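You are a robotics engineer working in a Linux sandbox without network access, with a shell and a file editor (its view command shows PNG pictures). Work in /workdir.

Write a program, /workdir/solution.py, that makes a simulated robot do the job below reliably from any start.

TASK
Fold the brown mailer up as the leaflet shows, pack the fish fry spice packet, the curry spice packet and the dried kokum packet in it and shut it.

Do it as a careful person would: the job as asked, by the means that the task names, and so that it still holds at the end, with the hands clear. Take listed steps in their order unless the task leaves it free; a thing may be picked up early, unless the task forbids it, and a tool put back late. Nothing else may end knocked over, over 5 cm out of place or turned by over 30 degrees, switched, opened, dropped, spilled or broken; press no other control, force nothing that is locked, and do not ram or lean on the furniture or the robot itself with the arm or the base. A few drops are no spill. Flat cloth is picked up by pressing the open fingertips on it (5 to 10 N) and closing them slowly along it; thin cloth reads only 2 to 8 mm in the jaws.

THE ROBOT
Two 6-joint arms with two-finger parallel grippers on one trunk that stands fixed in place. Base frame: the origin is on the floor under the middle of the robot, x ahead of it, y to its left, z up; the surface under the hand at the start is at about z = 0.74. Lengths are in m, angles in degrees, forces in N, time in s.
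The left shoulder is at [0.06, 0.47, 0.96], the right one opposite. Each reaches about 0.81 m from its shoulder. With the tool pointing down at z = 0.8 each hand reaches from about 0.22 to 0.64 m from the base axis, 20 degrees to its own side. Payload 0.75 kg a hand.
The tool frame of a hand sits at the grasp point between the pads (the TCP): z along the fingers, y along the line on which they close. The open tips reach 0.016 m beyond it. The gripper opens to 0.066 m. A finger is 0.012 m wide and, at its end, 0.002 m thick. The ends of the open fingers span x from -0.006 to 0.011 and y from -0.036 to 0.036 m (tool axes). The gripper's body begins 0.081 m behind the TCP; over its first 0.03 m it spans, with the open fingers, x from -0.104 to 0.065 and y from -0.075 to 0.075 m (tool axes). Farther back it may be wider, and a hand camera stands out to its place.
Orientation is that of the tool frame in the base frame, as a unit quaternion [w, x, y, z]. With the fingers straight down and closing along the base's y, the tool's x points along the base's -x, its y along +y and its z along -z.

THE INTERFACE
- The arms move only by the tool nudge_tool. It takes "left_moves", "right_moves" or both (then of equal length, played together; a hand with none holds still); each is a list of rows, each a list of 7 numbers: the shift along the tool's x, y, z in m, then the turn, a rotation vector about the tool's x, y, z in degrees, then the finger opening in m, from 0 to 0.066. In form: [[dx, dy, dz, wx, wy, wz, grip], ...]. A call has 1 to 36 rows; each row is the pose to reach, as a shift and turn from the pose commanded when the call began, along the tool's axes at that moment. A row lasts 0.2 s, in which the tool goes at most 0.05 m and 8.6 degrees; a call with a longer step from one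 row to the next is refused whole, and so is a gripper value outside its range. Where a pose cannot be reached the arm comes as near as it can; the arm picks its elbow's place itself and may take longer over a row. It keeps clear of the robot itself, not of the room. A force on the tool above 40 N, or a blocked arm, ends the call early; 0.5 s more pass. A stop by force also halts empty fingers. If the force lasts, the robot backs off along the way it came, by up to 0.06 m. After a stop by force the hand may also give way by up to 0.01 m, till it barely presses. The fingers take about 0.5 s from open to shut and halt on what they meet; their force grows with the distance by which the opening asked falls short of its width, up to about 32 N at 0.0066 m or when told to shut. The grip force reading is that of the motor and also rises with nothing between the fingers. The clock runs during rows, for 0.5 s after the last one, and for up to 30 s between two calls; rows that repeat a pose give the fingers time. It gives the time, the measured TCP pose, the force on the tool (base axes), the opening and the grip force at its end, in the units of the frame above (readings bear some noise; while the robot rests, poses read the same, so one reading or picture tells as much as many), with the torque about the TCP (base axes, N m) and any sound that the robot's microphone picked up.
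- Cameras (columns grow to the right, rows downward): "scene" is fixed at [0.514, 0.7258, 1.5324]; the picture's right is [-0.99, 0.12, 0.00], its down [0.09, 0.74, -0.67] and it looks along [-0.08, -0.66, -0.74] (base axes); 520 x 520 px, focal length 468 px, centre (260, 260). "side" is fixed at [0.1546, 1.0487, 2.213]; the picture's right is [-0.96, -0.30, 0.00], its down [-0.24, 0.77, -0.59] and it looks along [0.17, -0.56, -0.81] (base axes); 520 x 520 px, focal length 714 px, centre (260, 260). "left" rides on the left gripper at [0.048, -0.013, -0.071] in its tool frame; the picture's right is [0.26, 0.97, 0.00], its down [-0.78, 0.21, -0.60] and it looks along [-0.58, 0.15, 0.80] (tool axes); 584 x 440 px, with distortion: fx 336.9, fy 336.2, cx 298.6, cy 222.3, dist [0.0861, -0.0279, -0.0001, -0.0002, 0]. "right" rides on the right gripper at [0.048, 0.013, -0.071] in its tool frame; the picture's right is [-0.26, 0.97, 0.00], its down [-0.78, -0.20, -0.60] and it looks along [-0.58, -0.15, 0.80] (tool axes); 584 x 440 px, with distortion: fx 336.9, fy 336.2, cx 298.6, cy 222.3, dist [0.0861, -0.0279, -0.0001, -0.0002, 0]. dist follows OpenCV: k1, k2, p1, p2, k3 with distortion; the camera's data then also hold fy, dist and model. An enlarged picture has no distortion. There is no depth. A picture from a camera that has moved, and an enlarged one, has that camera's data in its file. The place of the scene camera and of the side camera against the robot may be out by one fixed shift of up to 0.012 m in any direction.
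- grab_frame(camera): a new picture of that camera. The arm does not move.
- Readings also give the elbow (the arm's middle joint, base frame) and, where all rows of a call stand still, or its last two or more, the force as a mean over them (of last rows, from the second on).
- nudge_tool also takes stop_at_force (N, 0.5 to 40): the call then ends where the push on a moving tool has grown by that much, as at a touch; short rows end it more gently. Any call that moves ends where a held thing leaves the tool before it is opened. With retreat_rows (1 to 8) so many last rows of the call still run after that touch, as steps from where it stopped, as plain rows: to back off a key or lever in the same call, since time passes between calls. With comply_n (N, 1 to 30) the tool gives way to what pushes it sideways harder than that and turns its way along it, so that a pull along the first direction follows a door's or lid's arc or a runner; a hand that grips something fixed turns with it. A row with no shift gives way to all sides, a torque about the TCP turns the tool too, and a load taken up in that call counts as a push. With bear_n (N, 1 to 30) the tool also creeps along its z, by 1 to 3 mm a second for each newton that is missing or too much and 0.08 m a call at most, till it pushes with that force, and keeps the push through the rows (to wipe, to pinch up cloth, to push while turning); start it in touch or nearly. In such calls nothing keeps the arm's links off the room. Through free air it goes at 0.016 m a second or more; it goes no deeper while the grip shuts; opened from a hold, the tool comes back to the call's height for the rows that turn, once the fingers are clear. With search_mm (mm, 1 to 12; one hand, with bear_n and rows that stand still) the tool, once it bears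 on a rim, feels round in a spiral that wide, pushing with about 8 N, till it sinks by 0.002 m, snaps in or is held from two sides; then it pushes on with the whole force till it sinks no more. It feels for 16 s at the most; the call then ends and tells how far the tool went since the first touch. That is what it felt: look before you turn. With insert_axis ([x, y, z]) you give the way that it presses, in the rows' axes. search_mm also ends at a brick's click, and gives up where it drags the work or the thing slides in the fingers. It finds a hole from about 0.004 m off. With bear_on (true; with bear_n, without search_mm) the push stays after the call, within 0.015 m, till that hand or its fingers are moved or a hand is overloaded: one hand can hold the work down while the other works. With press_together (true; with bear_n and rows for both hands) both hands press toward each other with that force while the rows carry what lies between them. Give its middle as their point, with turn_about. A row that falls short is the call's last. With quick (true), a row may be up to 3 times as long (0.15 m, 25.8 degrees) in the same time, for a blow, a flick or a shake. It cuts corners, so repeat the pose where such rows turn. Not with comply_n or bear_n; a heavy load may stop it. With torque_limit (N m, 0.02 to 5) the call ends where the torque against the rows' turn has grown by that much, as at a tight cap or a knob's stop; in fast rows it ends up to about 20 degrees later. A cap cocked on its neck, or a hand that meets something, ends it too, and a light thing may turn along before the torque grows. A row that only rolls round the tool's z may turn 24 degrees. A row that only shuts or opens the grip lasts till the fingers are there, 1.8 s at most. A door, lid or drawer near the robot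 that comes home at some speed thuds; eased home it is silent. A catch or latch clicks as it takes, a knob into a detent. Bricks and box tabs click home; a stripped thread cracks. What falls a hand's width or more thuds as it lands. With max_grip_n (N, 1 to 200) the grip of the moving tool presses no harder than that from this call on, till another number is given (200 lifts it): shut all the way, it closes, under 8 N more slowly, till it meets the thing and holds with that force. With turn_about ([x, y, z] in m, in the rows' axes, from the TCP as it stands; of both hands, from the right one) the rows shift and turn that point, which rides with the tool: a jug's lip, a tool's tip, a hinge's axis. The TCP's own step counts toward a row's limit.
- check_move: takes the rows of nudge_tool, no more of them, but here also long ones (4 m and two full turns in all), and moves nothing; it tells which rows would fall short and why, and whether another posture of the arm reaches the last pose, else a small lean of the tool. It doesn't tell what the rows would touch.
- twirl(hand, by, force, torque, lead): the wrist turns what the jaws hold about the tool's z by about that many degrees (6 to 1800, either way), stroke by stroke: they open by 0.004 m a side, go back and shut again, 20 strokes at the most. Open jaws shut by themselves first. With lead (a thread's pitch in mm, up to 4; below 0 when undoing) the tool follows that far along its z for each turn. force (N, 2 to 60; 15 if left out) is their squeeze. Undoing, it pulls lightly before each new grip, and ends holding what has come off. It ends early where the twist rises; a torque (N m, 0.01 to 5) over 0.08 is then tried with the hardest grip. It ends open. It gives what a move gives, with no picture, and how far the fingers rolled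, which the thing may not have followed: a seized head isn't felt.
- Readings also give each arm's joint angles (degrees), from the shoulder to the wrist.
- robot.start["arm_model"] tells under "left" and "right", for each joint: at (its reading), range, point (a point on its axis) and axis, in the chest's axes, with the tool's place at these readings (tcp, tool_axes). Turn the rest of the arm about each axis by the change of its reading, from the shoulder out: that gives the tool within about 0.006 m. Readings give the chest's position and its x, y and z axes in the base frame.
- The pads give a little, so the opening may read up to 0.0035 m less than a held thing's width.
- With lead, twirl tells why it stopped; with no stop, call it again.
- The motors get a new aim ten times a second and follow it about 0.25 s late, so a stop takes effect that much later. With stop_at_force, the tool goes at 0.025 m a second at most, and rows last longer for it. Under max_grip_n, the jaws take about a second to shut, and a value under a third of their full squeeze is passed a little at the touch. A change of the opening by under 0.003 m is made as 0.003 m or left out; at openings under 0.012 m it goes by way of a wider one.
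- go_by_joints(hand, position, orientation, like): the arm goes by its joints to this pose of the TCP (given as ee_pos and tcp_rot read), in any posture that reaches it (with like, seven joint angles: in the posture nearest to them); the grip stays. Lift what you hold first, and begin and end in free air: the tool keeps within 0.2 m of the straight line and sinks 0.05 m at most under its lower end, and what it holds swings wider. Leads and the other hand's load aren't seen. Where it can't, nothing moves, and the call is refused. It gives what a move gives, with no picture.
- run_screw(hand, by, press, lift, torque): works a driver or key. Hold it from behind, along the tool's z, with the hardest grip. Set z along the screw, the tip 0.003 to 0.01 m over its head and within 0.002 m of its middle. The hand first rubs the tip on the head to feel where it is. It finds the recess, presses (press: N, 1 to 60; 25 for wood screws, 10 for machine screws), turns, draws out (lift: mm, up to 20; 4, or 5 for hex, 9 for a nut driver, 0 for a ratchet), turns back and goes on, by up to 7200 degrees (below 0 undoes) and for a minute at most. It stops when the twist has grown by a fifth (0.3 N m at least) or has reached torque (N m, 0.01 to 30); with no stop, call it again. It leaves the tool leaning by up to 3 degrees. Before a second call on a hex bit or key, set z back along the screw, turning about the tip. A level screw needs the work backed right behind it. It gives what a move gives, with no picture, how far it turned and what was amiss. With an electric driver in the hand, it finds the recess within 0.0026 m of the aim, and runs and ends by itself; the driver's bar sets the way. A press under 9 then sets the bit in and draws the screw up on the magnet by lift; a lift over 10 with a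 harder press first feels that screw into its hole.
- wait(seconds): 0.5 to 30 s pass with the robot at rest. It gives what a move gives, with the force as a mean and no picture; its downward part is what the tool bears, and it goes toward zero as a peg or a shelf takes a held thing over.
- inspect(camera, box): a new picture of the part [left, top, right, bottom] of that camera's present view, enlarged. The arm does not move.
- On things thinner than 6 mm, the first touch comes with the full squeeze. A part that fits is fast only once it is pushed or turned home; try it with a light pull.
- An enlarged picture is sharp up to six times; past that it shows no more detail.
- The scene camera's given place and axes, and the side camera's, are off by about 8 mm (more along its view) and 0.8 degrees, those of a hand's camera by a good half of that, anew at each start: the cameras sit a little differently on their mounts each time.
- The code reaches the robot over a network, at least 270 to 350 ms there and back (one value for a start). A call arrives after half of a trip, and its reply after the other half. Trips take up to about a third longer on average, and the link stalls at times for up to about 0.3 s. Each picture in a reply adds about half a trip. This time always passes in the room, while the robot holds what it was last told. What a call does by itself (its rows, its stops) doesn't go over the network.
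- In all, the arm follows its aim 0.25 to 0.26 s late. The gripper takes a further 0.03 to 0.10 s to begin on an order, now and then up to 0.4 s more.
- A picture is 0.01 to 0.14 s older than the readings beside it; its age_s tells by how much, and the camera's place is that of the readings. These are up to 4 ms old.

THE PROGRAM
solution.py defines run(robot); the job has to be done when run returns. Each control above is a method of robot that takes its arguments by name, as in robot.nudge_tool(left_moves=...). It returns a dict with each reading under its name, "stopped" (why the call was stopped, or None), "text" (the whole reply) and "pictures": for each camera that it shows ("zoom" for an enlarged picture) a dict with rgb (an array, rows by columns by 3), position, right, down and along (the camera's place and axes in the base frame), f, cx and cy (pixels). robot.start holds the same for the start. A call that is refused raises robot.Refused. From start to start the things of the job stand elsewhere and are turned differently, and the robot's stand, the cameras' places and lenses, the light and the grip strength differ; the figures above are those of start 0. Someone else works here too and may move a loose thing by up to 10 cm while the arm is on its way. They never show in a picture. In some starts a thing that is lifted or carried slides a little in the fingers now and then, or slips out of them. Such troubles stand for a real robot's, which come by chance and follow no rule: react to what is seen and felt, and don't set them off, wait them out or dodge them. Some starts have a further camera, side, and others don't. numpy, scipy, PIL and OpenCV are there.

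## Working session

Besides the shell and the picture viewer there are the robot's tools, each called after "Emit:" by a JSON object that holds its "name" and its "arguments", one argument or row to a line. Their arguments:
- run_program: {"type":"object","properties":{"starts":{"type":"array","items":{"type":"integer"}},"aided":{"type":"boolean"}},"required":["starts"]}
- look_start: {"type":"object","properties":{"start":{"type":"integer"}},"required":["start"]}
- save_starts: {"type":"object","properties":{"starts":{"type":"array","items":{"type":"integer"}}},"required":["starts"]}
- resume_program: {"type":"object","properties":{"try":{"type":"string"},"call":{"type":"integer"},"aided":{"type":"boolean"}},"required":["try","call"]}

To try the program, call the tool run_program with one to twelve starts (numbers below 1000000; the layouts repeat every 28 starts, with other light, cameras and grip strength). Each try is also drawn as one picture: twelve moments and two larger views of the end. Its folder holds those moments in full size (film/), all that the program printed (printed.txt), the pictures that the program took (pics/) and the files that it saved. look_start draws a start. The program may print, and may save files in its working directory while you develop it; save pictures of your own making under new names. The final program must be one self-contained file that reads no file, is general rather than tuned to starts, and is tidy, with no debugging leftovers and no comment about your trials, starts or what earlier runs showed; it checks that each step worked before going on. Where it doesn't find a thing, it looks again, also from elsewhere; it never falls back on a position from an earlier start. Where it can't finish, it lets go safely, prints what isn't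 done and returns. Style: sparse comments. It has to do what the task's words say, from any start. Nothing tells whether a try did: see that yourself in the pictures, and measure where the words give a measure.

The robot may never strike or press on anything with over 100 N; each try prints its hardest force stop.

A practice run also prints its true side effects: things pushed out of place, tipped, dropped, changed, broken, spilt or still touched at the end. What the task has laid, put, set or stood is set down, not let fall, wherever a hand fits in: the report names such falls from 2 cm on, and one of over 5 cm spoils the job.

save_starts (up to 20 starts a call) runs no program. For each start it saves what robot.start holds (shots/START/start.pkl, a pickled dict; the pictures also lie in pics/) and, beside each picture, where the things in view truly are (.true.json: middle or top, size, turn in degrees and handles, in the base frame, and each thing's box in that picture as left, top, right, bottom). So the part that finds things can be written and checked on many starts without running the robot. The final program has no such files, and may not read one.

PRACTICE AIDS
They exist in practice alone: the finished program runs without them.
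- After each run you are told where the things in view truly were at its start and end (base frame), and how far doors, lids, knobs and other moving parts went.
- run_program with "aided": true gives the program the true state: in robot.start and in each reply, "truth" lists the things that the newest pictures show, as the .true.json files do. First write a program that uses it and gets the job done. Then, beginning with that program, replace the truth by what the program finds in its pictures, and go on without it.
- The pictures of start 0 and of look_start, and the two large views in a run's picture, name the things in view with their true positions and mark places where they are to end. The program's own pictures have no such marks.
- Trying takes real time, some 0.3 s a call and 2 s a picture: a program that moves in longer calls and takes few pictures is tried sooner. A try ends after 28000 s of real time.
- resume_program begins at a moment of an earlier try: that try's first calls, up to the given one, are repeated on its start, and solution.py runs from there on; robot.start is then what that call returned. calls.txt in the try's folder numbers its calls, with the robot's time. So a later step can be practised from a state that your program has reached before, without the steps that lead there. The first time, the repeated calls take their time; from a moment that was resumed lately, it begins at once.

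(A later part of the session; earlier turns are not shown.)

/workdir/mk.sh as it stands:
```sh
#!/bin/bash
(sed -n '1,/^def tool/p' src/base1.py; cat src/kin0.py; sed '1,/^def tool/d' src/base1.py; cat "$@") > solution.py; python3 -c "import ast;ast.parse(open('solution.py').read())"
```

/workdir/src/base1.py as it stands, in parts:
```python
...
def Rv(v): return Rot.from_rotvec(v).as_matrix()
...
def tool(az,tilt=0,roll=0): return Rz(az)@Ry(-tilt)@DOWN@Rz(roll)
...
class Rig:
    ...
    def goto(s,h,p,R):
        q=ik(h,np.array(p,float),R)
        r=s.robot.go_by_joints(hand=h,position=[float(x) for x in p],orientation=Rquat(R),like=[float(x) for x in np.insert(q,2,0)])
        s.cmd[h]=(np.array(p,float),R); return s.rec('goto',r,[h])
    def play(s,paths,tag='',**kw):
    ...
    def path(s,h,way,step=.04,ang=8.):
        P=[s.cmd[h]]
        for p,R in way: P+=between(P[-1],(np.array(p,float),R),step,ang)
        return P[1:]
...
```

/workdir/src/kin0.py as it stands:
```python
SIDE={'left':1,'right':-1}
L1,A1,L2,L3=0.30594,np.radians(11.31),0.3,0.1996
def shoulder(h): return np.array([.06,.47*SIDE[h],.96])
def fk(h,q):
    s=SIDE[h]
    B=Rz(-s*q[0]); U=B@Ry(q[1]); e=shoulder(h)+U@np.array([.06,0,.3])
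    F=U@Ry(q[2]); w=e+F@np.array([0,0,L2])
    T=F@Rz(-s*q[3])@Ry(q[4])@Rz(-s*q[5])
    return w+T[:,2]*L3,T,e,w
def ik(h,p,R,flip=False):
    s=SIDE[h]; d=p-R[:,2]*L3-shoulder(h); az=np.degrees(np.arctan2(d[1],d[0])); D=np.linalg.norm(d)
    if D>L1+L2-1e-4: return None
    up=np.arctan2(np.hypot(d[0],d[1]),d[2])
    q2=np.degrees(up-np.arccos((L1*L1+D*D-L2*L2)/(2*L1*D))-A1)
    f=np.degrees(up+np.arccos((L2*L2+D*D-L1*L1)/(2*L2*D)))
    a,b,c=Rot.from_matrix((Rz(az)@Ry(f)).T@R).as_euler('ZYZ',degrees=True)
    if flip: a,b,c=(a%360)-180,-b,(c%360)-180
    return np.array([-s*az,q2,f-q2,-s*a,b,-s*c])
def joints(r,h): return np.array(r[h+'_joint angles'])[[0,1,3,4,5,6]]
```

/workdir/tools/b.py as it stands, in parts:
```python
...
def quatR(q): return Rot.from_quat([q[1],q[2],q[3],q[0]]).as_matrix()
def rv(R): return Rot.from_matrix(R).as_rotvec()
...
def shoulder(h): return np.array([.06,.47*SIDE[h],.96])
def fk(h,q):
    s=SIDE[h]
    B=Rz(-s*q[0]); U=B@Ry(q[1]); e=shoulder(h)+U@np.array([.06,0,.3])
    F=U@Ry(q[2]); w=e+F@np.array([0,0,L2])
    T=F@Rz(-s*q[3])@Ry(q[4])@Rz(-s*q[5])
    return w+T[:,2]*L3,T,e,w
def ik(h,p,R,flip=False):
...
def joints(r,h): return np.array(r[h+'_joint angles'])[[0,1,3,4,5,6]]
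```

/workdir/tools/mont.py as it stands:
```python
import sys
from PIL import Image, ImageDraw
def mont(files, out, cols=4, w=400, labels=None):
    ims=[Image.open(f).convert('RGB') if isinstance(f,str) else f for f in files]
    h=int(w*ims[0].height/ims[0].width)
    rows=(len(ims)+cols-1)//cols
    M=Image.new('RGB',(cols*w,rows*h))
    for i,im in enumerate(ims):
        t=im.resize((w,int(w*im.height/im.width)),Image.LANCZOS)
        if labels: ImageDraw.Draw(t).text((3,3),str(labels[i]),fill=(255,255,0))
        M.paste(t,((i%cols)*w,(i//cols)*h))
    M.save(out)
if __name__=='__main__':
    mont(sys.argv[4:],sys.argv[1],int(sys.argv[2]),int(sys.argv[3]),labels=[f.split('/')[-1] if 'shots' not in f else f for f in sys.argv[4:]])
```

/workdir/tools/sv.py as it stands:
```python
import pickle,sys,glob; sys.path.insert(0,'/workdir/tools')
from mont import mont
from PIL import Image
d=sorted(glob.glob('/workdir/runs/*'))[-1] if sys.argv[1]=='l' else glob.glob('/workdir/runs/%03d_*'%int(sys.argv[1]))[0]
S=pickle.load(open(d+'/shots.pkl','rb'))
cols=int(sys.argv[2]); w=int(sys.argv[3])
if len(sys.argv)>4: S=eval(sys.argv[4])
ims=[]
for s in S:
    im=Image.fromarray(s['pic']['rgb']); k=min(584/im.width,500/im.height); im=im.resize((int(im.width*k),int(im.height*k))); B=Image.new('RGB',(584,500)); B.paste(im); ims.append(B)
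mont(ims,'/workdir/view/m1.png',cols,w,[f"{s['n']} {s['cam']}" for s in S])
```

```bash
cd /workdir; cat $(ls -d runs/* | tail -1)/log.txt | cut -c1-220; python3 tools/sv.py l 4 420
```

```text
1 goto r t 2.0 at [ 0.3329 -0.0308  0.8073] err [-3.4 -6.3 -7.8] F [-2.1, -3.1, 1.0] w 0.0659   | [0.342, 0.041, 0.741] -94.0 
2  r t 3.9 at [ 0.3341 -0.0302  0.8073] err [-2.2 -5.7 -7.8] F [-1.6, -2.7, 1.0] w 0.0   | [0.342, 0.041, 0.741] -94.0 
3  r t 5.1 at [ 0.3333 -0.0292  0.7682] err [-3.  -4.7 -6.9] F [-0.9, -0.4, 1.4] w 0.0   | [0.342, 0.041, 0.741] -94.0 
4 settle r t 6.1 at [ 0.3353 -0.0283  0.769 ] err [ -4.   -8.5 -13. ] F [-1.5, -1.4, 0.3] w 0.0   | [0.342, 0.041, 0.741] -94.0 
5 settle r t 7.1 at [ 0.3353 -0.0266  0.7698] err [ -5.  -10.6 -18.3] F [-0.7, 0.1, -1.1] w 0.0   | [0.342, 0.041, 0.741] -94.0 
6  r t 8.2 at [ 0.3362 -0.0252  0.7709] err [ -4.1  -9.2 -13.2] F [-1.4, -2.9, 0.5] w 0.0   | [0.342, 0.041, 0.741] -94.0 
7  r t 9.2 at [ 0.3374 -0.0234  0.7721] err [-2.9 -7.4 -8. ] F [-1.4, -3.5, 2.0] w 0.0   | [0.342, 0.041, 0.741] -94.0 
8  r t 10.3 at [ 0.3374 -0.0233  0.7681] err [-2.9 -7.3 -8. ] F [-1.8, -3.1, 1.8] w 0.0   | [0.342, 0.041, 0.741] -94.0 
9  r t 11.3 at [ 0.3372 -0.0226  0.7642] err [-3.1 -6.6 -7.9] F [-1.7, -3.5, 2.0] w 0.0   | [0.342, 0.041, 0.741] -94.0 
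10  r t 12.4 at [ 0.3372 -0.0228  0.7599] err [-3.1 -6.8 -8.2] F [-1.9, -2.8, 1.2] w 0.0   | [0.342, 0.041, 0.741] -94.0 
11  r t 13.4 at [ 0.3378 -0.0211  0.7594] err [-2.5 -5.1 -4.7] F [-3.3, -4.6, 5.5] w 0.0   | [0.342, 0.042, 0.741] -94.0 
12  r t 14.5 at [ 0.3386 -0.0196  0.7592] err [-1.7 -3.6 -0.9] F [-3.2, -6.0, 10.3] w 0.0   | [0.343, 0.043, 0.741] -95.0 
13 goto l t 17.6 at [0.3281 0.2906 0.8247] err [-3.8 -0.3 -6.2] F [2.8, -1.9, -0.9] w 0.0659   | [0.344, 0.044, 0.741] -95.0 
14  l t 18.8 at [0.331  0.291  0.7834] err [-0.9  0.1 -2.5] F [0.3, -0.3, 0.8] w 0.0659   | [0.344, 0.044, 0.741] -95.0 
15 settle l t 19.9 at [0.331  0.2907 0.7826] err [-1.8 -0.  -5.7] F [1.0, -1.1, -0.9] w 0.0659   | [0.344, 0.044, 0.741] -95.0 
16 settle l t 20.9 at [0.3309 0.2919 0.7831] err [-2.8  1.  -8.5] F [1.6, -0.6, -2.3] w 0.0659   | [0.344, 0.044, 0.741] -95.0 
17  l t 22.0 at [0.3308 0.2916 0.7833] err [-2.9  0.7 -6.3] F [2.3, -1.3, -0.9] w 0.0659   | [0.344, 0.045, 0.741] -95.0 
18  l t 23.0 at [0.3314 0.2909 0.7837] err [-2.3 -0.  -3.9] F [0.3, -0.9, -1.1] w 0.0659   | [0.344, 0.045, 0.741] -95.0 
19  l t 24.1 at [0.3319 0.2907 0.7836] err [-1.8 -0.2 -2. ] F [0.3, 0.6, 1.0] w 0.0659   | [0.344, 0.045, 0.741] -95.0 
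20  l t 25.1 at [0.3324 0.2909 0.7829] err [-1.3 -0.  -0.7] F [1.0, -0.5, 1.0] w 0.0659   | [0.344, 0.045, 0.741] -95.0 
21  l t 26.2 at [0.3319 0.2912 0.7803] err [-1.8  0.3 -1.3] F [0.2, -1.0, 1.4] w 0.0659   | [0.344, 0.045, 0.741] -95.0 
22  l t 27.2 at [0.332  0.291  0.7787] err [-1.7  0.1 -0.9] F [0.5, 1.2, 1.3] w 0.0659   | [0.344, 0.045, 0.741] -95.0 
23  l t 28.3 at [0.332  0.2913 0.7774] err [-1.7  0.4 -0.2] F [-0.2, 0.1, 2.4] w 0.0659   | [0.344, 0.045, 0.741] -95.0 
24  l t 29.3 at [0.3318 0.2913 0.7749] err [-1.9  0.4 -0.7] F [-0.9, 0.9, 0.6] w 0.0659   | [0.344, 0.045, 0.741] -95.0 
25  l t 30.4 at [0.3316 0.2913 0.7732] err [-2.1  0.4 -0.4] F [-0.1, -0.1, 1.5] w 0.0659   | [0.344, 0.045, 0.741] -95.0 
26  l t 31.4 at [0.3317 0.2916 0.7715] err [-2.   0.7 -0.1] F [-1.7, 2.6, 7.7] w 0.0659   | [0.344, 0.045, 0.741] -95.0 
27 snap left 
28 snap scene 
29 in l t 33.4 at [0.3322 0.2916 0.7715] err [-1.2  4.7 -0.1] F [-4.6, 5.1, 11.1] w 0.0659   | [0.344, 0.045, 0.741] -95.0 
30 in l t 34.5 at [0.3328 0.2914 0.7716] err [-0.4  8.5  0. ] F [-6.3, 9.6, 18.3] w 0.0655   | [0.344, 0.045, 0.741] -95.0 
31 in l t 35.5 at [0.3333 0.2912 0.7715] err [ 0.4 12.3 -0.1] F [-9.4, 13.9, 24.2] w 0.0655   | [0.344, 0.045, 0.741] -95.0 
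32 in l t 36.7 at [0.3341 0.2908 0.7715] err [ 1.5 15.9 -0.1] F [-10.3, 18.3, 26.5] w 0.0659   | [0.344, 0.045, 0.741] -95.0 
33 in l t 37.8 at [0.3348 0.2906 0.7715] err [ 2.5 19.6 -0.1] F [-12.5, 21.2, 27.7] w 0.0659   | [0.344, 0.045, 0.741] -95.0 
34 in l t 39.0 at [0.3349 0.2905 0.7717] err [ 2.9 23.5  0.1] F [-2.0, -0.3, 3.1] w 0.0655 stopped in row 1 (left hand): the force on the tool passed its limit at 43 N (the readings are from after the stop); the commande
35 in l t 40.0 at [0.3349 0.2905 0.7718] err [0.3 4.  0.1] F [-1.4, 4.1, 5.7] w 0.0659   | [0.344, 0.046, 0.741] -95.0 
36 snap left 
37 up l t 41.6 at [0.333  0.2875 0.7717] err [-1.6  2.  -4. ] F [0.7, 0.1, -2.5] w 0.0659   | [0.345, 0.046, 0.741] -95.0 
38 up l t 42.6 at [0.3326 0.2867 0.775 ] err [-1.9  2.2 -4.7] F [0.5, -0.8, -2.6] w 0.0659   | [0.345, 0.046, 0.741] -95.0 
39 up l t 43.6 at [0.3318 0.2853 0.7793] err [-2.6  1.8 -4.4] F [-0.1, 0.4, -2.5] w 0.0659   | [0.345, 0.046, 0.741] -95.0 
40 up l t 44.7 at [0.3317 0.285  0.7824] err [-2.6  2.5 -5.3] F [-0.9, 0.6, -1.4] w 0.0659   | [0.345, 0.046, 0.741] -95.0 
41 up l t 45.7 at [0.3319 0.2835 0.7856] err [-2.4  2.  -6.1] F [-0.3, -0.3, -1.3] w 0.0659   | [0.345, 0.046, 0.741] -95.0 
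42 up l t 46.8 at [0.3319 0.2831 0.791 ] err [-2.3  2.6 -4.7] F [0.2, -0.2, -2.8] w 0.0659   | [0.345, 0.046, 0.741] -95.0 
43 up l t 47.8 at [0.332  0.2815 0.7954] err [-2.1  2.  -4.3] F [0.3, -0.3, -1.7] w 0.0659   | [0.345, 0.046, 0.741] -95.0 
44 up l t 48.8 at [0.3317 0.2812 0.7991] err [-2.4  2.7 -4.6] F [-0.3, -0.1, -1.4] w 0.0659   | [0.345, 0.046, 0.741] -95.0 
45 snap left 
46 snap scene 
47 on l t 50.9 at [0.3291 0.2709 0.8035] err [-4.3  2.3 -4.2] F [0.1, -0.2, -2.6] w 0.0659   | [0.345, 0.046, 0.741] -95.0 
48 on l t 51.9 at [0.328  0.2615 0.8072] err [-4.7  2.9 -4.5] F [0.0, -0.2, -1.9] w 0.0659   | [0.345, 0.046, 0.741] -95.0 
49 on l t 53.0 at [0.3276 0.2515 0.8114] err [-4.4  2.9 -4.3] F [0.1, -0.3, -2.4] w 0.0659   | [0.345, 0.046, 0.741] -95.0 
50 on l t 54.0 at [0.3271 0.2411 0.8145] err [-4.2  2.5 -5.2] F [0.6, -0.4, -1.7] w 0.0659   | [0.345, 0.046, 0.741] -95.0 
51 on l t 55.1 at [0.3256 0.2318 0.8188] err [-5.   3.1 -4.9] F [1.2, 0.1, -1.4] w 0.0659   | [0.345, 0.046, 0.741] -95.0 
52 on l t 56.1 at [0.3257 0.2231 0.8217] err [-4.2  4.4 -6. ] F [0.0, -0.4, -2.6] w 0.0659   | [0.345, 0.046, 0.741] -95.0 
53 on l t 57.1 at [0.325  0.2124 0.8257] err [-4.2  3.7 -6. ] F [1.1, 0.6, -2.4] w 0.0659   | [0.345, 0.046, 0.741] -95.0 
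54 on l t 58.2 at [0.3251 0.2024 0.8302] err [-3.4  3.7 -5.5] F [1.5, 0.6, -1.3] w 0.0659   | [0.345, 0.046, 0.741] -95.0 
55 snap left 
56 snap scene 
```

View /workdir/view/m1.png

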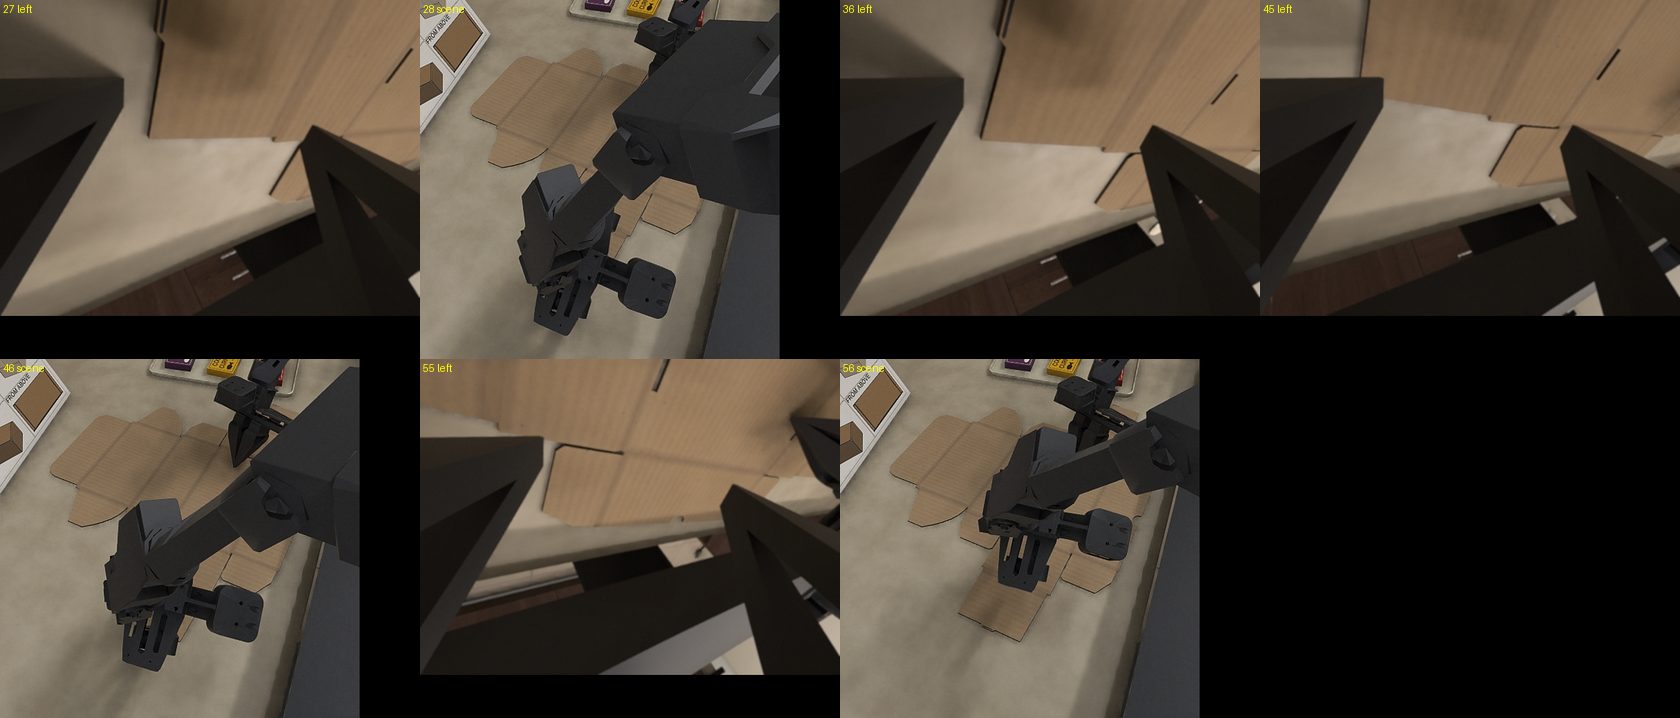

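```bash
cd /workdir; cat >> src/kin0.py <<'E'
def jac(h,q):
    p,R=fk(h,q)[:2]; J=np.zeros((6,6))
    for i in range(6):
        a,B=fk(h,q+np.eye(6)[i]*.01)[:2]; J[:,i]=np.r_[a-p,rv(B@R.T)]/np.radians(.01)
    return J
E
cat src/base0.py src/kin0.py > tools/b.py; cat > /tmp/t.py <<'E'
import sys; sys.path.insert(0,'tools')
from b import *
np.set_printoptions(precision=2)
log=pickle.load(open('runs/006_start11/log.pkl','rb'))
for h,L in (('right',log[:14]),('left',log[12:31])):
  for d in L:
    q=ik(h,*d['cmd'][h]); qm=ik(h,np.array(d[h+'_ee_pos']),quatR(d[h+'_tcp_rot']))
    tau=jac(h,qm).T@np.r_[d[h+'_contact_force'],d[h+'_wrist_torque']]
    print(h[0],qm-q,tau)
E
python3 /tmp/t.py
```

```text
r [-0.13  0.27  0.97  0.17  0.06 -0.12] [ 0.15  0.16  1.22 -0.12  0.67 -0.04]
r [-0.1   0.38  0.8  -0.38 -0.14  0.29] [-0.08 -0.14  0.78 -0.06  0.32  0.01]
r [-0.13  0.46  0.47  0.15  0.37 -0.84] [ 0.36 -0.46  0.03  0.03  0.24 -0.01]
r [-0.25  0.93  0.74 -0.34  0.44  0.05] [ 0.28  0.29  0.77 -0.    0.4   0.02]
r [-0.27  1.41  0.93 -0.27  0.32  0.01] [ 0.36  0.7   0.52 -0.01  0.26  0.  ]
r [-0.31  0.86  0.92 -0.01  0.42 -0.34] [-0.09  0.44  1.2  -0.15  0.51 -0.05]
r [-0.28  0.33  0.84 -0.27  0.39 -0.09] [-0.28 -0.26  0.94 -0.14  0.44 -0.04]
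r [-0.24  0.33  0.91 -0.06  0.19 -0.2 ] [ 0.01 -0.19  0.95 -0.1   0.49 -0.03]
r [-0.17  0.4   0.68 -0.75  0.39  0.63] [-0.13 -0.24  0.99 -0.1   0.48 -0.03]
r [-0.2   0.43  0.71 -0.5   0.34  0.29] [ 0.14  0.14  1.09 -0.08  0.54 -0.02]
r [-0.1   0.09  0.68 -0.55  0.18  0.52] [ 0.3  -1.65  0.75 -0.08  0.65 -0.05]
r [-0.08 -0.28  0.58 -0.8   0.25  0.78] [-0.14 -3.92 -0.18 -0.01  0.47 -0.02]
r [-0.09 -0.2   0.49 -0.27  0.2   0.26] [ 0.59 -3.59 -0.66  0.09  0.39 -0.02]
r [-0.09 -0.19  0.45 -0.32  0.22  0.31] [ 0.5  -3.94 -1.05  0.1   0.24 -0.02]
l [ 0.36  1.13 -0.13 -0.62  0.16  0.15] [ 0.09 -0.1  -1.11  0.27 -0.32 -0.03]
l [ 0.07  0.5  -0.17 -0.34  0.03 -0.2 ] [ 0.07 -0.27 -0.24  0.07  0.11 -0.01]
l [ 0.22  1.12 -0.25 -0.21 -0.18 -0.27] [ 0.18  0.05 -0.42  0.08 -0.06 -0.05]
l [ 0.03  1.68 -0.33 -0.29 -0.03 -0.16] [-0.16  0.37 -0.44  0.06 -0.44  0.01]
l [ 0.    1.24 -0.16 -0.14  0.1  -0.36] [-0.01 -0.18 -1.    0.16 -0.32 -0.05]
l [ 0.01  0.81 -0.1  -0.01  0.23 -0.21] [ 0.26  0.28 -0.03 -0.    0.04 -0.04]
l [ 0.04  0.44 -0.1  -0.25  0.3  -0.11] [-0.17 -0.28 -0.16  0.01  0.06 -0.01]
l [-0.06  0.18 -0.01 -0.13  0.32 -0.26] [ 0.02 -0.46 -0.59  0.13  0.05 -0.02]
l [-0.04  0.25  0.01 -0.28  0.28 -0.13] [ 0.31 -0.45 -0.35  0.12  0.28 -0.02]
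l [-0.    0.17  0.   -0.34  0.29  0.1 ] [-0.36 -0.36 -0.2  -0.03 -0.02 -0.01]
l [-0.06  0.03  0.02 -0.54  0.37  0.28] [ 0.07 -0.62 -0.18  0.04  0.27 -0.01]
l [-0.07  0.15 -0.02 -0.59  0.41  0.31] [ 0.01  0.08  0.47 -0.15  0.23 -0.03]
l [-0.04  0.03  0.1  -0.44  0.31  0.17] [ 0.08 -0.4  -0.14  0.05  0.2   0.  ]
l [-0.18  0.03  0.06 -0.54  0.52  0.3 ] [-0.44 -1.85  0.03 -0.06  0.35  0.06]
l [-1.   -0.07  0.39 -0.2   0.56 -0.06] [-0.62 -2.17  1.16 -0.33  0.74  0.1 ]
l [-1.67 -0.18  0.5  -0.67  0.65  0.56] [-1.62 -3.77  1.49 -0.54  0.75  0.19]
l [-2.35 -0.27  0.67 -0.96  0.7   1.1 ] [-2.29 -4.84  2.46 -0.91  0.89  0.19]
l [-2.92 -0.4   0.8  -1.37  0.64  2.1 ] [-3.47 -5.03  3.19 -1.14  0.57  0.36]
l [-3.62 -0.52  1.03 -1.37  0.66  2.32] [-3.97 -4.76  4.41 -1.4   0.56  0.47]
```

```bash
cd /workdir; cat > src/e2.py <<'E'
def main(g):
    rng=np.random.default_rng(1)
    for k,(p,az,tilt,roll) in enumerate([([.33,.17,.88],-60,25,0),([.30,.36,.90],-30,10,60),([.40,.14,.92],-50,40,-80),([.28,.22,1.0],-80,30,90)]):
        H={h:(np.array(p)*[1,s,1],tool(az*s,tilt,roll*s)) for h,s in SIDE.items()}
        for h in SIDE: g.goto(h,*H[h])
        for i in range(16):
            P={}
            for h in SIDE:
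                t=(H[h][0]+rng.uniform(-.025,.025,3),Rv(rng.uniform(-.07,.07,3))@H[h][1])
                P[h]=g.path(h,[t],.03,5)
            n=max(map(len,P.values()))+3
            g.play({h:v+[v[-1]]*(n-len(v)) for h,v in P.items()},'id')
E
./mk.sh src/e2.py
```

```text
(no output)
```

Emit:
{"name": "run_program", "arguments": {
  "starts": [11,3]
}}

```text
start 11: the program ran to its end; ended at 138 s after 72 calls; force stops 0; side effects: none; picture: runs/007_start11/film.png
truly, at the start (base frame, m): brown mailer middle [0.342, 0.041, 0.741], turned -94.0 degrees; fish fry spice packet middle [0.364, -0.317, 0.752], turned -81.0 degrees; brown mailer inside top [0.346, 0.041, 0.743], turned -94.0 degrees; curry spice packet middle [0.459, -0.307, 0.752], turned -88.0 degrees; dried kokum packet middle [0.553, -0.296, 0.752], turned -82.0 degrees; narrow parcel tray middle [0.459, -0.307, 0.745], turned -84.0 degrees; brown mailer right inner wall middle [0.325, -0.177, 0.741], turned to 0.0 degrees (shut 90.0, open 0.0); brown mailer right wall top middle [0.328, -0.138, 0.741], turned to 0.0 degrees (shut 90.0, open 0.0); brown mailer front wall middle [0.254, 0.048, 0.741], turned to -0.0 degrees (shut 90.0, open 0.0); brown mailer right front ear middle [0.246, -0.075, 0.741], turned to -0.0 degrees (shut 90.0, open 0.0); brown mailer right outer wall middle [0.331, -0.099, 0.741], turned to -0.0 degrees (shut 90.0, open 0.0); brown mailer back wall middle [0.43, 0.034, 0.741], turned to -0.0 degrees (shut 90.0, open 0.0); brown mailer left front ear middle [0.265, 0.17, 0.741], turned to -0.0 degrees (shut 90.0, open 0.0); brown mailer right back ear middle [0.419, -0.088, 0.741], turned to 0.0 degrees (shut 90.0, open 0.0); brown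 mailer left outer wall middle [0.353, 0.18, 0.741], turned to -0.0 degrees (shut 90.0, open 0.0); brown mailer left back ear middle [0.438, 0.157, 0.741], turned to 0.0 degrees (shut 90.0, open 0.0)
truly, at the end (base frame, m): brown mailer middle [0.342, 0.041, 0.741], turned -94.0 degrees; fish fry spice packet middle [0.364, -0.317, 0.752], turned -81.0 degrees; brown mailer inside top [0.346, 0.041, 0.743], turned -94.0 degrees; curry spice packet middle [0.459, -0.307, 0.752], turned -88.0 degrees; dried kokum packet middle [0.553, -0.296, 0.752], turned -82.0 degrees; brown mailer right inner wall middle [0.325, -0.177, 0.741], turned to 0.0 degrees (shut 90.0, open 0.0); brown mailer right wall top middle [0.328, -0.138, 0.741], turned to 0.0 degrees (shut 90.0, open 0.0); brown mailer right outer wall middle [0.331, -0.099, 0.741], turned to -0.0 degrees (shut 90.0, open 0.0); brown mailer right front ear middle [0.246, -0.075, 0.741], turned to -0.0 degrees (shut 90.0, open 0.0); brown mailer left front ear middle [0.265, 0.17, 0.741], turned to -0.0 degrees (shut 90.0, open 0.0); brown mailer left wall top middle [0.356, 0.22, 0.741], turned to 0.0 degrees (shut 90.0, open 0.0); brown mailer left outer wall middle [0.353, 0.18, 0.741], turned to -0.0 degrees (shut 90.0, open 0.0); brown mailer left inner wall middle [0.359, 0.259, 0.741], turned to 0.0 degrees (shut 90.0, open 0.0); brown mailer right back ear middle [0.419, -0.088, 0.741], turned to 0.0 degrees (shut 90.0, open 0.0); brown mailer left back ear middle [0.438, 0.157, 0.741], turned to 0.0 degrees (shut 90.0, open 0.0); narrow parcel tray middle [0.459, -0.307, 0.745], turned -84.0 degrees
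truly, parts that move: brown mailer right inner wall turns from 90 (shut) to 0 (open) degrees: 0 at the start, 0 to 0 on the way, 0 at the end; brown mailer right wall top turns from 90 (shut) to 0 (open) degrees: 0 at the start, 0 to 0 on the way, 0 at the end; brown mailer front wall turns from 90 (shut) to 0 (open) degrees: -0 at the start, -0 to -0 on the way, -0 at the end; brown mailer right front ear turns from 90 (shut) to 0 (open) degrees: -0 at the start, -0 to -0 on the way, -0 at the end; brown mailer right outer wall turns from 90 (shut) to 0 (open) degrees: -0 at the start, -0 to -0 on the way, -0 at the end; brown mailer back wall turns from 90 (shut) to 0 (open) degrees: -0 at the start, -0 to -0 on the way, -0 at the end; brown mailer left front ear turns from 90 (shut) to 0 (open) degrees: -0 at the start, -0 to -0 on the way, -0 at the end; brown mailer right back ear turns from 90 (shut) to 0 (open) degrees: 0 at the start, 0 to 0 on the way, 0 at the end

start 3: the program ran to its end; ended at 143 s after 72 calls; force stops 0; side effects: none; picture: runs/007_start3/film.png
truly, at the start (base frame, m): brown mailer middle [0.4, 0.159, 0.741], turned -69.0 degrees; fish fry spice packet middle [0.419, -0.285, 0.752], turned -94.0 degrees; brown mailer inside top [0.404, 0.16, 0.743], turned -69.0 degrees; curry spice packet middle [0.513, -0.296, 0.752], turned -101.0 degrees; dried kokum packet middle [0.607, -0.308, 0.752], turned -95.0 degrees; brown mailer front wall middle [0.318, 0.127, 0.741], turned to -0.0 degrees (shut 90.0, open 0.0); brown mailer right front ear middle [0.364, 0.013, 0.741], turned to -0.0 degrees (shut 90.0, open 0.0); brown mailer right outer wall middle [0.451, 0.028, 0.741], turned to -0.0 degrees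 (shut 90.0, open 0.0); brown mailer left front ear middle [0.275, 0.242, 0.741], turned to -0.0 degrees (shut 90.0, open 0.0); brown mailer back wall middle [0.482, 0.191, 0.741], turned to -0.0 degrees (shut 90.0, open 0.0); brown mailer right wall top middle [0.465, -0.009, 0.741], turned to 0.0 degrees (shut 90.0, open 0.0); brown mailer left outer wall middle [0.349, 0.289, 0.741], turned to -0.0 degrees (shut 90.0, open 0.0); brown mailer right back ear middle [0.525, 0.076, 0.741], turned to 0.0 degrees (shut 90.0, open 0.0); brown mailer right inner wall middle [0.479, -0.045, 0.741], turned to 0.0 degrees (shut 90.0, open 0.0); brown mailer left wall top middle [0.335, 0.326, 0.741], turned to 0.0 degrees (shut 90.0, open 0.0); brown mailer left back ear middle [0.436, 0.305, 0.741], turned to 0.0 degrees (shut 90.0, open 0.0)
truly, at the end (base frame, m): brown mailer middle [0.4, 0.159, 0.741], turned -69.0 degrees; fish fry spice packet middle [0.419, -0.285, 0.752], turned -94.0 degrees; brown mailer inside top [0.404, 0.16, 0.743], turned -69.0 degrees; curry spice packet middle [0.513, -0.296, 0.752], turned -101.0 degrees; dried kokum packet middle [0.607, -0.308, 0.752], turned -95.0 degrees; brown mailer left front ear middle [0.275, 0.242, 0.741], turned to -0.0 degrees (shut 90.0, open 0.0); brown mailer front wall middle [0.318, 0.127, 0.741], turned to -0.0 degrees (shut 90.0, open 0.0); brown mailer left outer wall middle [0.349, 0.289, 0.741], turned to -0.0 degrees (shut 90.0, open 0.0); brown mailer left wall top middle [0.335, 0.326, 0.741], turned to 0.0 degrees (shut 90.0, open 0.0); brown mailer left inner wall middle [0.321, 0.363, 0.741], turned to 0.0 degrees (shut 90.0, open 0.0); brown mailer left back ear middle [0.436, 0.305, 0.741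], turned to 0.0 degrees (shut 90.0, open 0.0); brown mailer right front ear middle [0.364, 0.013, 0.741], turned to -0.0 degrees (shut 90.0, open 0.0); brown mailer back wall middle [0.482, 0.191, 0.741], turned to -0.0 degrees (shut 90.0, open 0.0); brown mailer right inner wall middle [0.479, -0.045, 0.741], turned to 0.0 degrees (shut 90.0, open 0.0); narrow parcel tray middle [0.513, -0.296, 0.745], turned -97.0 degrees; brown mailer right wall top middle [0.465, -0.009, 0.741], turned to 0.0 degrees (shut 90.0, open 0.0)
truly, parts that move: brown mailer front wall turns from 90 (shut) to 0 (open) degrees: -0 at the start, -0 to -0 on the way, -0 at the end; brown mailer right front ear turns from 90 (shut) to 0 (open) degrees: -0 at the start, -0 to -0 on the way, -0 at the end; brown mailer right outer wall turns from 90 (shut) to 0 (open) degrees: -0 at the start, -0 to -0 on the way, -0 at the end; brown mailer left front ear turns from 90 (shut) to 0 (open) degrees: -0 at the start, -0 to -0 on the way, -0 at the end; brown mailer back wall turns from 90 (shut) to 0 (open) degrees: -0 at the start, -0 to -0 on the way, -0 at the end; brown mailer right wall top turns from 90 (shut) to 0 (open) degrees: 0 at the start, 0 to 0 on the way, 0 at the end; brown mailer left outer wall turns from 90 (shut) to 0 (open) degrees: -0 at the start, -0 to -0 on the way, -0 at the end; brown mailer right back ear turns from 90 (shut) to 0 (open) degrees: 0 at the start, 0 to 0 on the way, 0 at the end
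```

```bash
cd /workdir; cat > tools/plot.py <<'E'
import numpy as np,cv2
COL=[(255,0,0),(0,150,0),(0,0,255),(200,0,200),(0,170,170),(200,140,0),(0,0,0)]
def panel(series,title='',w=300,h=220,line=False,ylim=None):
    im=np.full((h,w,3),255,'u1'); X=np.concatenate([np.asarray(s[0],float) for s in series]);Y=np.concatenate([np.asarray(s[1],float) for s in series])
    x0,x1,y0,y1=np.nanmin(X),np.nanmax(X),np.nanmin(Y),np.nanmax(Y)
    if ylim: y0,y1=ylim
    f=lambda x,y:(int(8+(x-x0)/(x1-x0+1e-9)*(w-16)),int(h-14-(y-y0)/(y1-y0+1e-9)*(h-30)))
    cv2.line(im,f(x0,0),f(x1,0),(200,200,200));cv2.line(im,f(0,y0),f(0,y1),(200,200,200))
    for k,(x,y) in enumerate(series):
        P=[f(a,b) for a,b in zip(x,y) if np.isfinite(b)]
        for p in P: cv2.circle(im,p,2,COL[k%7],-1)
        if line: cv2.polylines(im,[np.array(P)],False,COL[k%7])
    cv2.putText(im,f'{title} y {y0:.2f}..{y1:.2f}',(3,11),0,.38,(0,0,0));cv2.putText(im,f'x {x0:.2f}..{x1:.2f}',(3,h-2),0,.38,(0,0,0)); cv2.rectangle(im,(0,0),(w-1,h-1),(0,0,0))
    return im
def grid(P,cols,out='view/m1.png'):
    P=P+[P[0]*0]*(-len(P)%cols); cv2.imwrite(out,np.vstack([np.hstack(P[i:i+cols]) for i in range(0,len(P),cols)])[...,::-1])
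E
cat > /tmp/t.py <<'E'
import sys; sys.path.insert(0,'tools')
from b import *
from plot import *
P=[]
for run in('007_start11','007_start3'):
  log=pickle.load(open(f'runs/{run}/log.pkl','rb'))
  for h in SIDE:
    D=[[] for k in range(4)]
    for i,(a,d) in enumerate(zip(log,log[1:])):
        if d['tag']!='id': continue
        q=ik(h,*d['cmd'][h]);q0=ik(h,*a['cmd'][h]); D[i//18].append((q-q0,joints(d,h)-q))
    for j in range(6): P.append(panel([(np.clip(np.array(x)[:,0,j],-8,8),np.array(x)[:,1,j]) for x in D],f'{h} j{j}'))
grid(P,6)
E
python3 /tmp/t.py
```

```text
(no output)
```

View /workdir/view/m1.png

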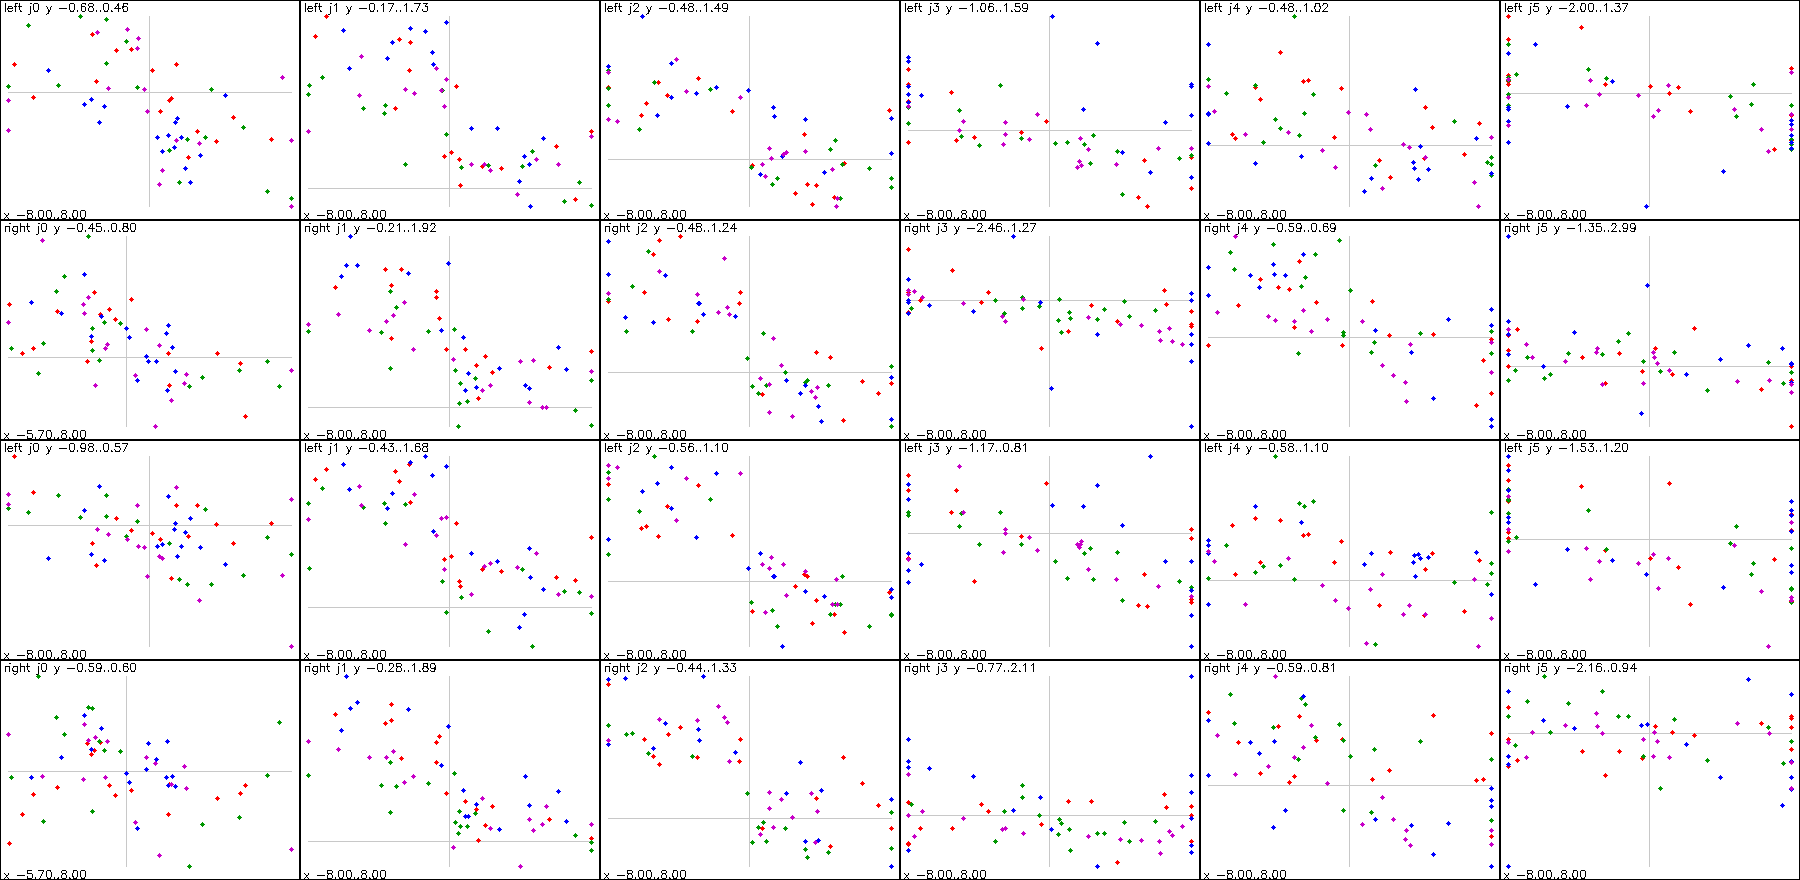

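```bash
cd /workdir; cat > /tmp/t.py <<'E'
import sys; sys.path.insert(0,'tools')
from b import *
from plot import *
np.set_printoptions(precision=2)
P=[]
for run in('007_start11','007_start3'):
  log=pickle.load(open(f'runs/{run}/log.pkl','rb'))
  for h in SIDE:
    D=[];G=[];C=[]
    for i,(a,d) in enumerate(zip(log,log[1:])):
        if d['tag']!='id': continue
        q=ik(h,*d['cmd'][h]);q0=ik(h,*a['cmd'][h]); D.append((q-q0,joints(d,h)-q,q,joints(d,h)-joints(a,h)))
        p,R,e,w=fk(h,q); s=shoulder(h); rad=lambda x:np.hypot(*(x-s)[:2])
        G.append([1,rad(e)*.4+rad(w)*.4+rad(p)*.2,rad(w)*.7+rad(p)*.3-rad(e),1,rad(p)-rad(w),1]); C.append(jac(h,q))
    D=np.array(D);G=np.array(G); res=[]
    for j in range(6):
        sg=np.clip(D[:,3,j]/.3,-1,1)
        A=np.c_[np.ones(len(D)),sg] if j in(0,3,5) else np.c_[G[:,j],sg,G[:,j]*sg]
        x=np.linalg.lstsq(A,D[:,1,j],rcond=None)[0]; r=D[:,1,j]-A@x; res.append(r); print(run,h,j,x,r.std().round(2),np.corrcoef(r[1:],r[:-1])[0,1].round(2))
    res=np.array(res).T; cart=np.einsum('nij,nj->ni',C,np.radians(res))*1000
    print(cart.std(0))
    for j in range(3): P.append(panel([(range(len(r)),res[:,j])],f'{h} j{j}',line=True))
    for j in range(3): P.append(panel([(D[:,2,j],res[:,j])],f'{h} j{j} vs q'))
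grid(P,6)
E
python3 /tmp/t.py
```

```text
007_start11 left 0 [-0.07 -0.21] 0.2 0.16
007_start11 left 1 [ 3.42  0.08 -2.69] 0.26 0.14
007_start11 left 2 [ 1.45 -0.82  1.8 ] 0.26 0.37
007_start11 left 3 [ 0.02 -0.23] 0.47 0.2
007_start11 left 4 [ 1.02 -0.23  0.81] 0.25 0.34
007_start11 left 5 [-0.17 -0.28] 0.55 0.03
[1.02 1.1  1.38 3.32 3.8  3.15]
007_start11 right 0 [ 0.09 -0.15] 0.2 -0.07
007_start11 right 1 [ 3.4  -0.12 -1.64] 0.24 0.38
007_start11 right 2 [ 1.12 -0.02 -1.66] 0.22 0.27
007_start11 right 3 [-0.25 -0.22] 0.49 -0.15
007_start11 right 4 [ 0.95 -0.18 -0.38] 0.22 0.15
007_start11 right 5 [ 0.15 -0.14] 0.6 -0.01
[1.1  0.98 1.34 2.9  3.78 3.  ]
007_start3 left 0 [-0.07 -0.11] 0.24 0.31
007_start3 left 1 [ 3.37 -0.23 -1.22] 0.28 0.45
007_start3 left 2 [ 1.2  -0.59  0.75] 0.24 0.22
007_start3 left 3 [-0.13 -0.17] 0.37 -0.06
007_start3 left 4 [ 1.42 -0.27  1.44] 0.29 0.4
007_start3 left 5 [-0.04 -0.27] 0.5 0.25
[1.35 1.11 1.6  3.12 4.04 3.19]
007_start3 right 0 [-0.01 -0.1 ] 0.22 0.1
007_start3 right 1 [ 3.15  0.06 -2.36] 0.23 0.3
007_start3 right 2 [ 1.72 -0.52  0.52] 0.23 0.29
007_start3 right 3 [-0.02 -0.11] 0.46 0.07
007_start3 right 4 [ 0.61 -0.21 -0.17] 0.27 0.24
007_start3 right 5 [-0.11 -0.04] 0.51 -0.07
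[1.12 1.04 1.26 2.64 3.58 2.72]
```

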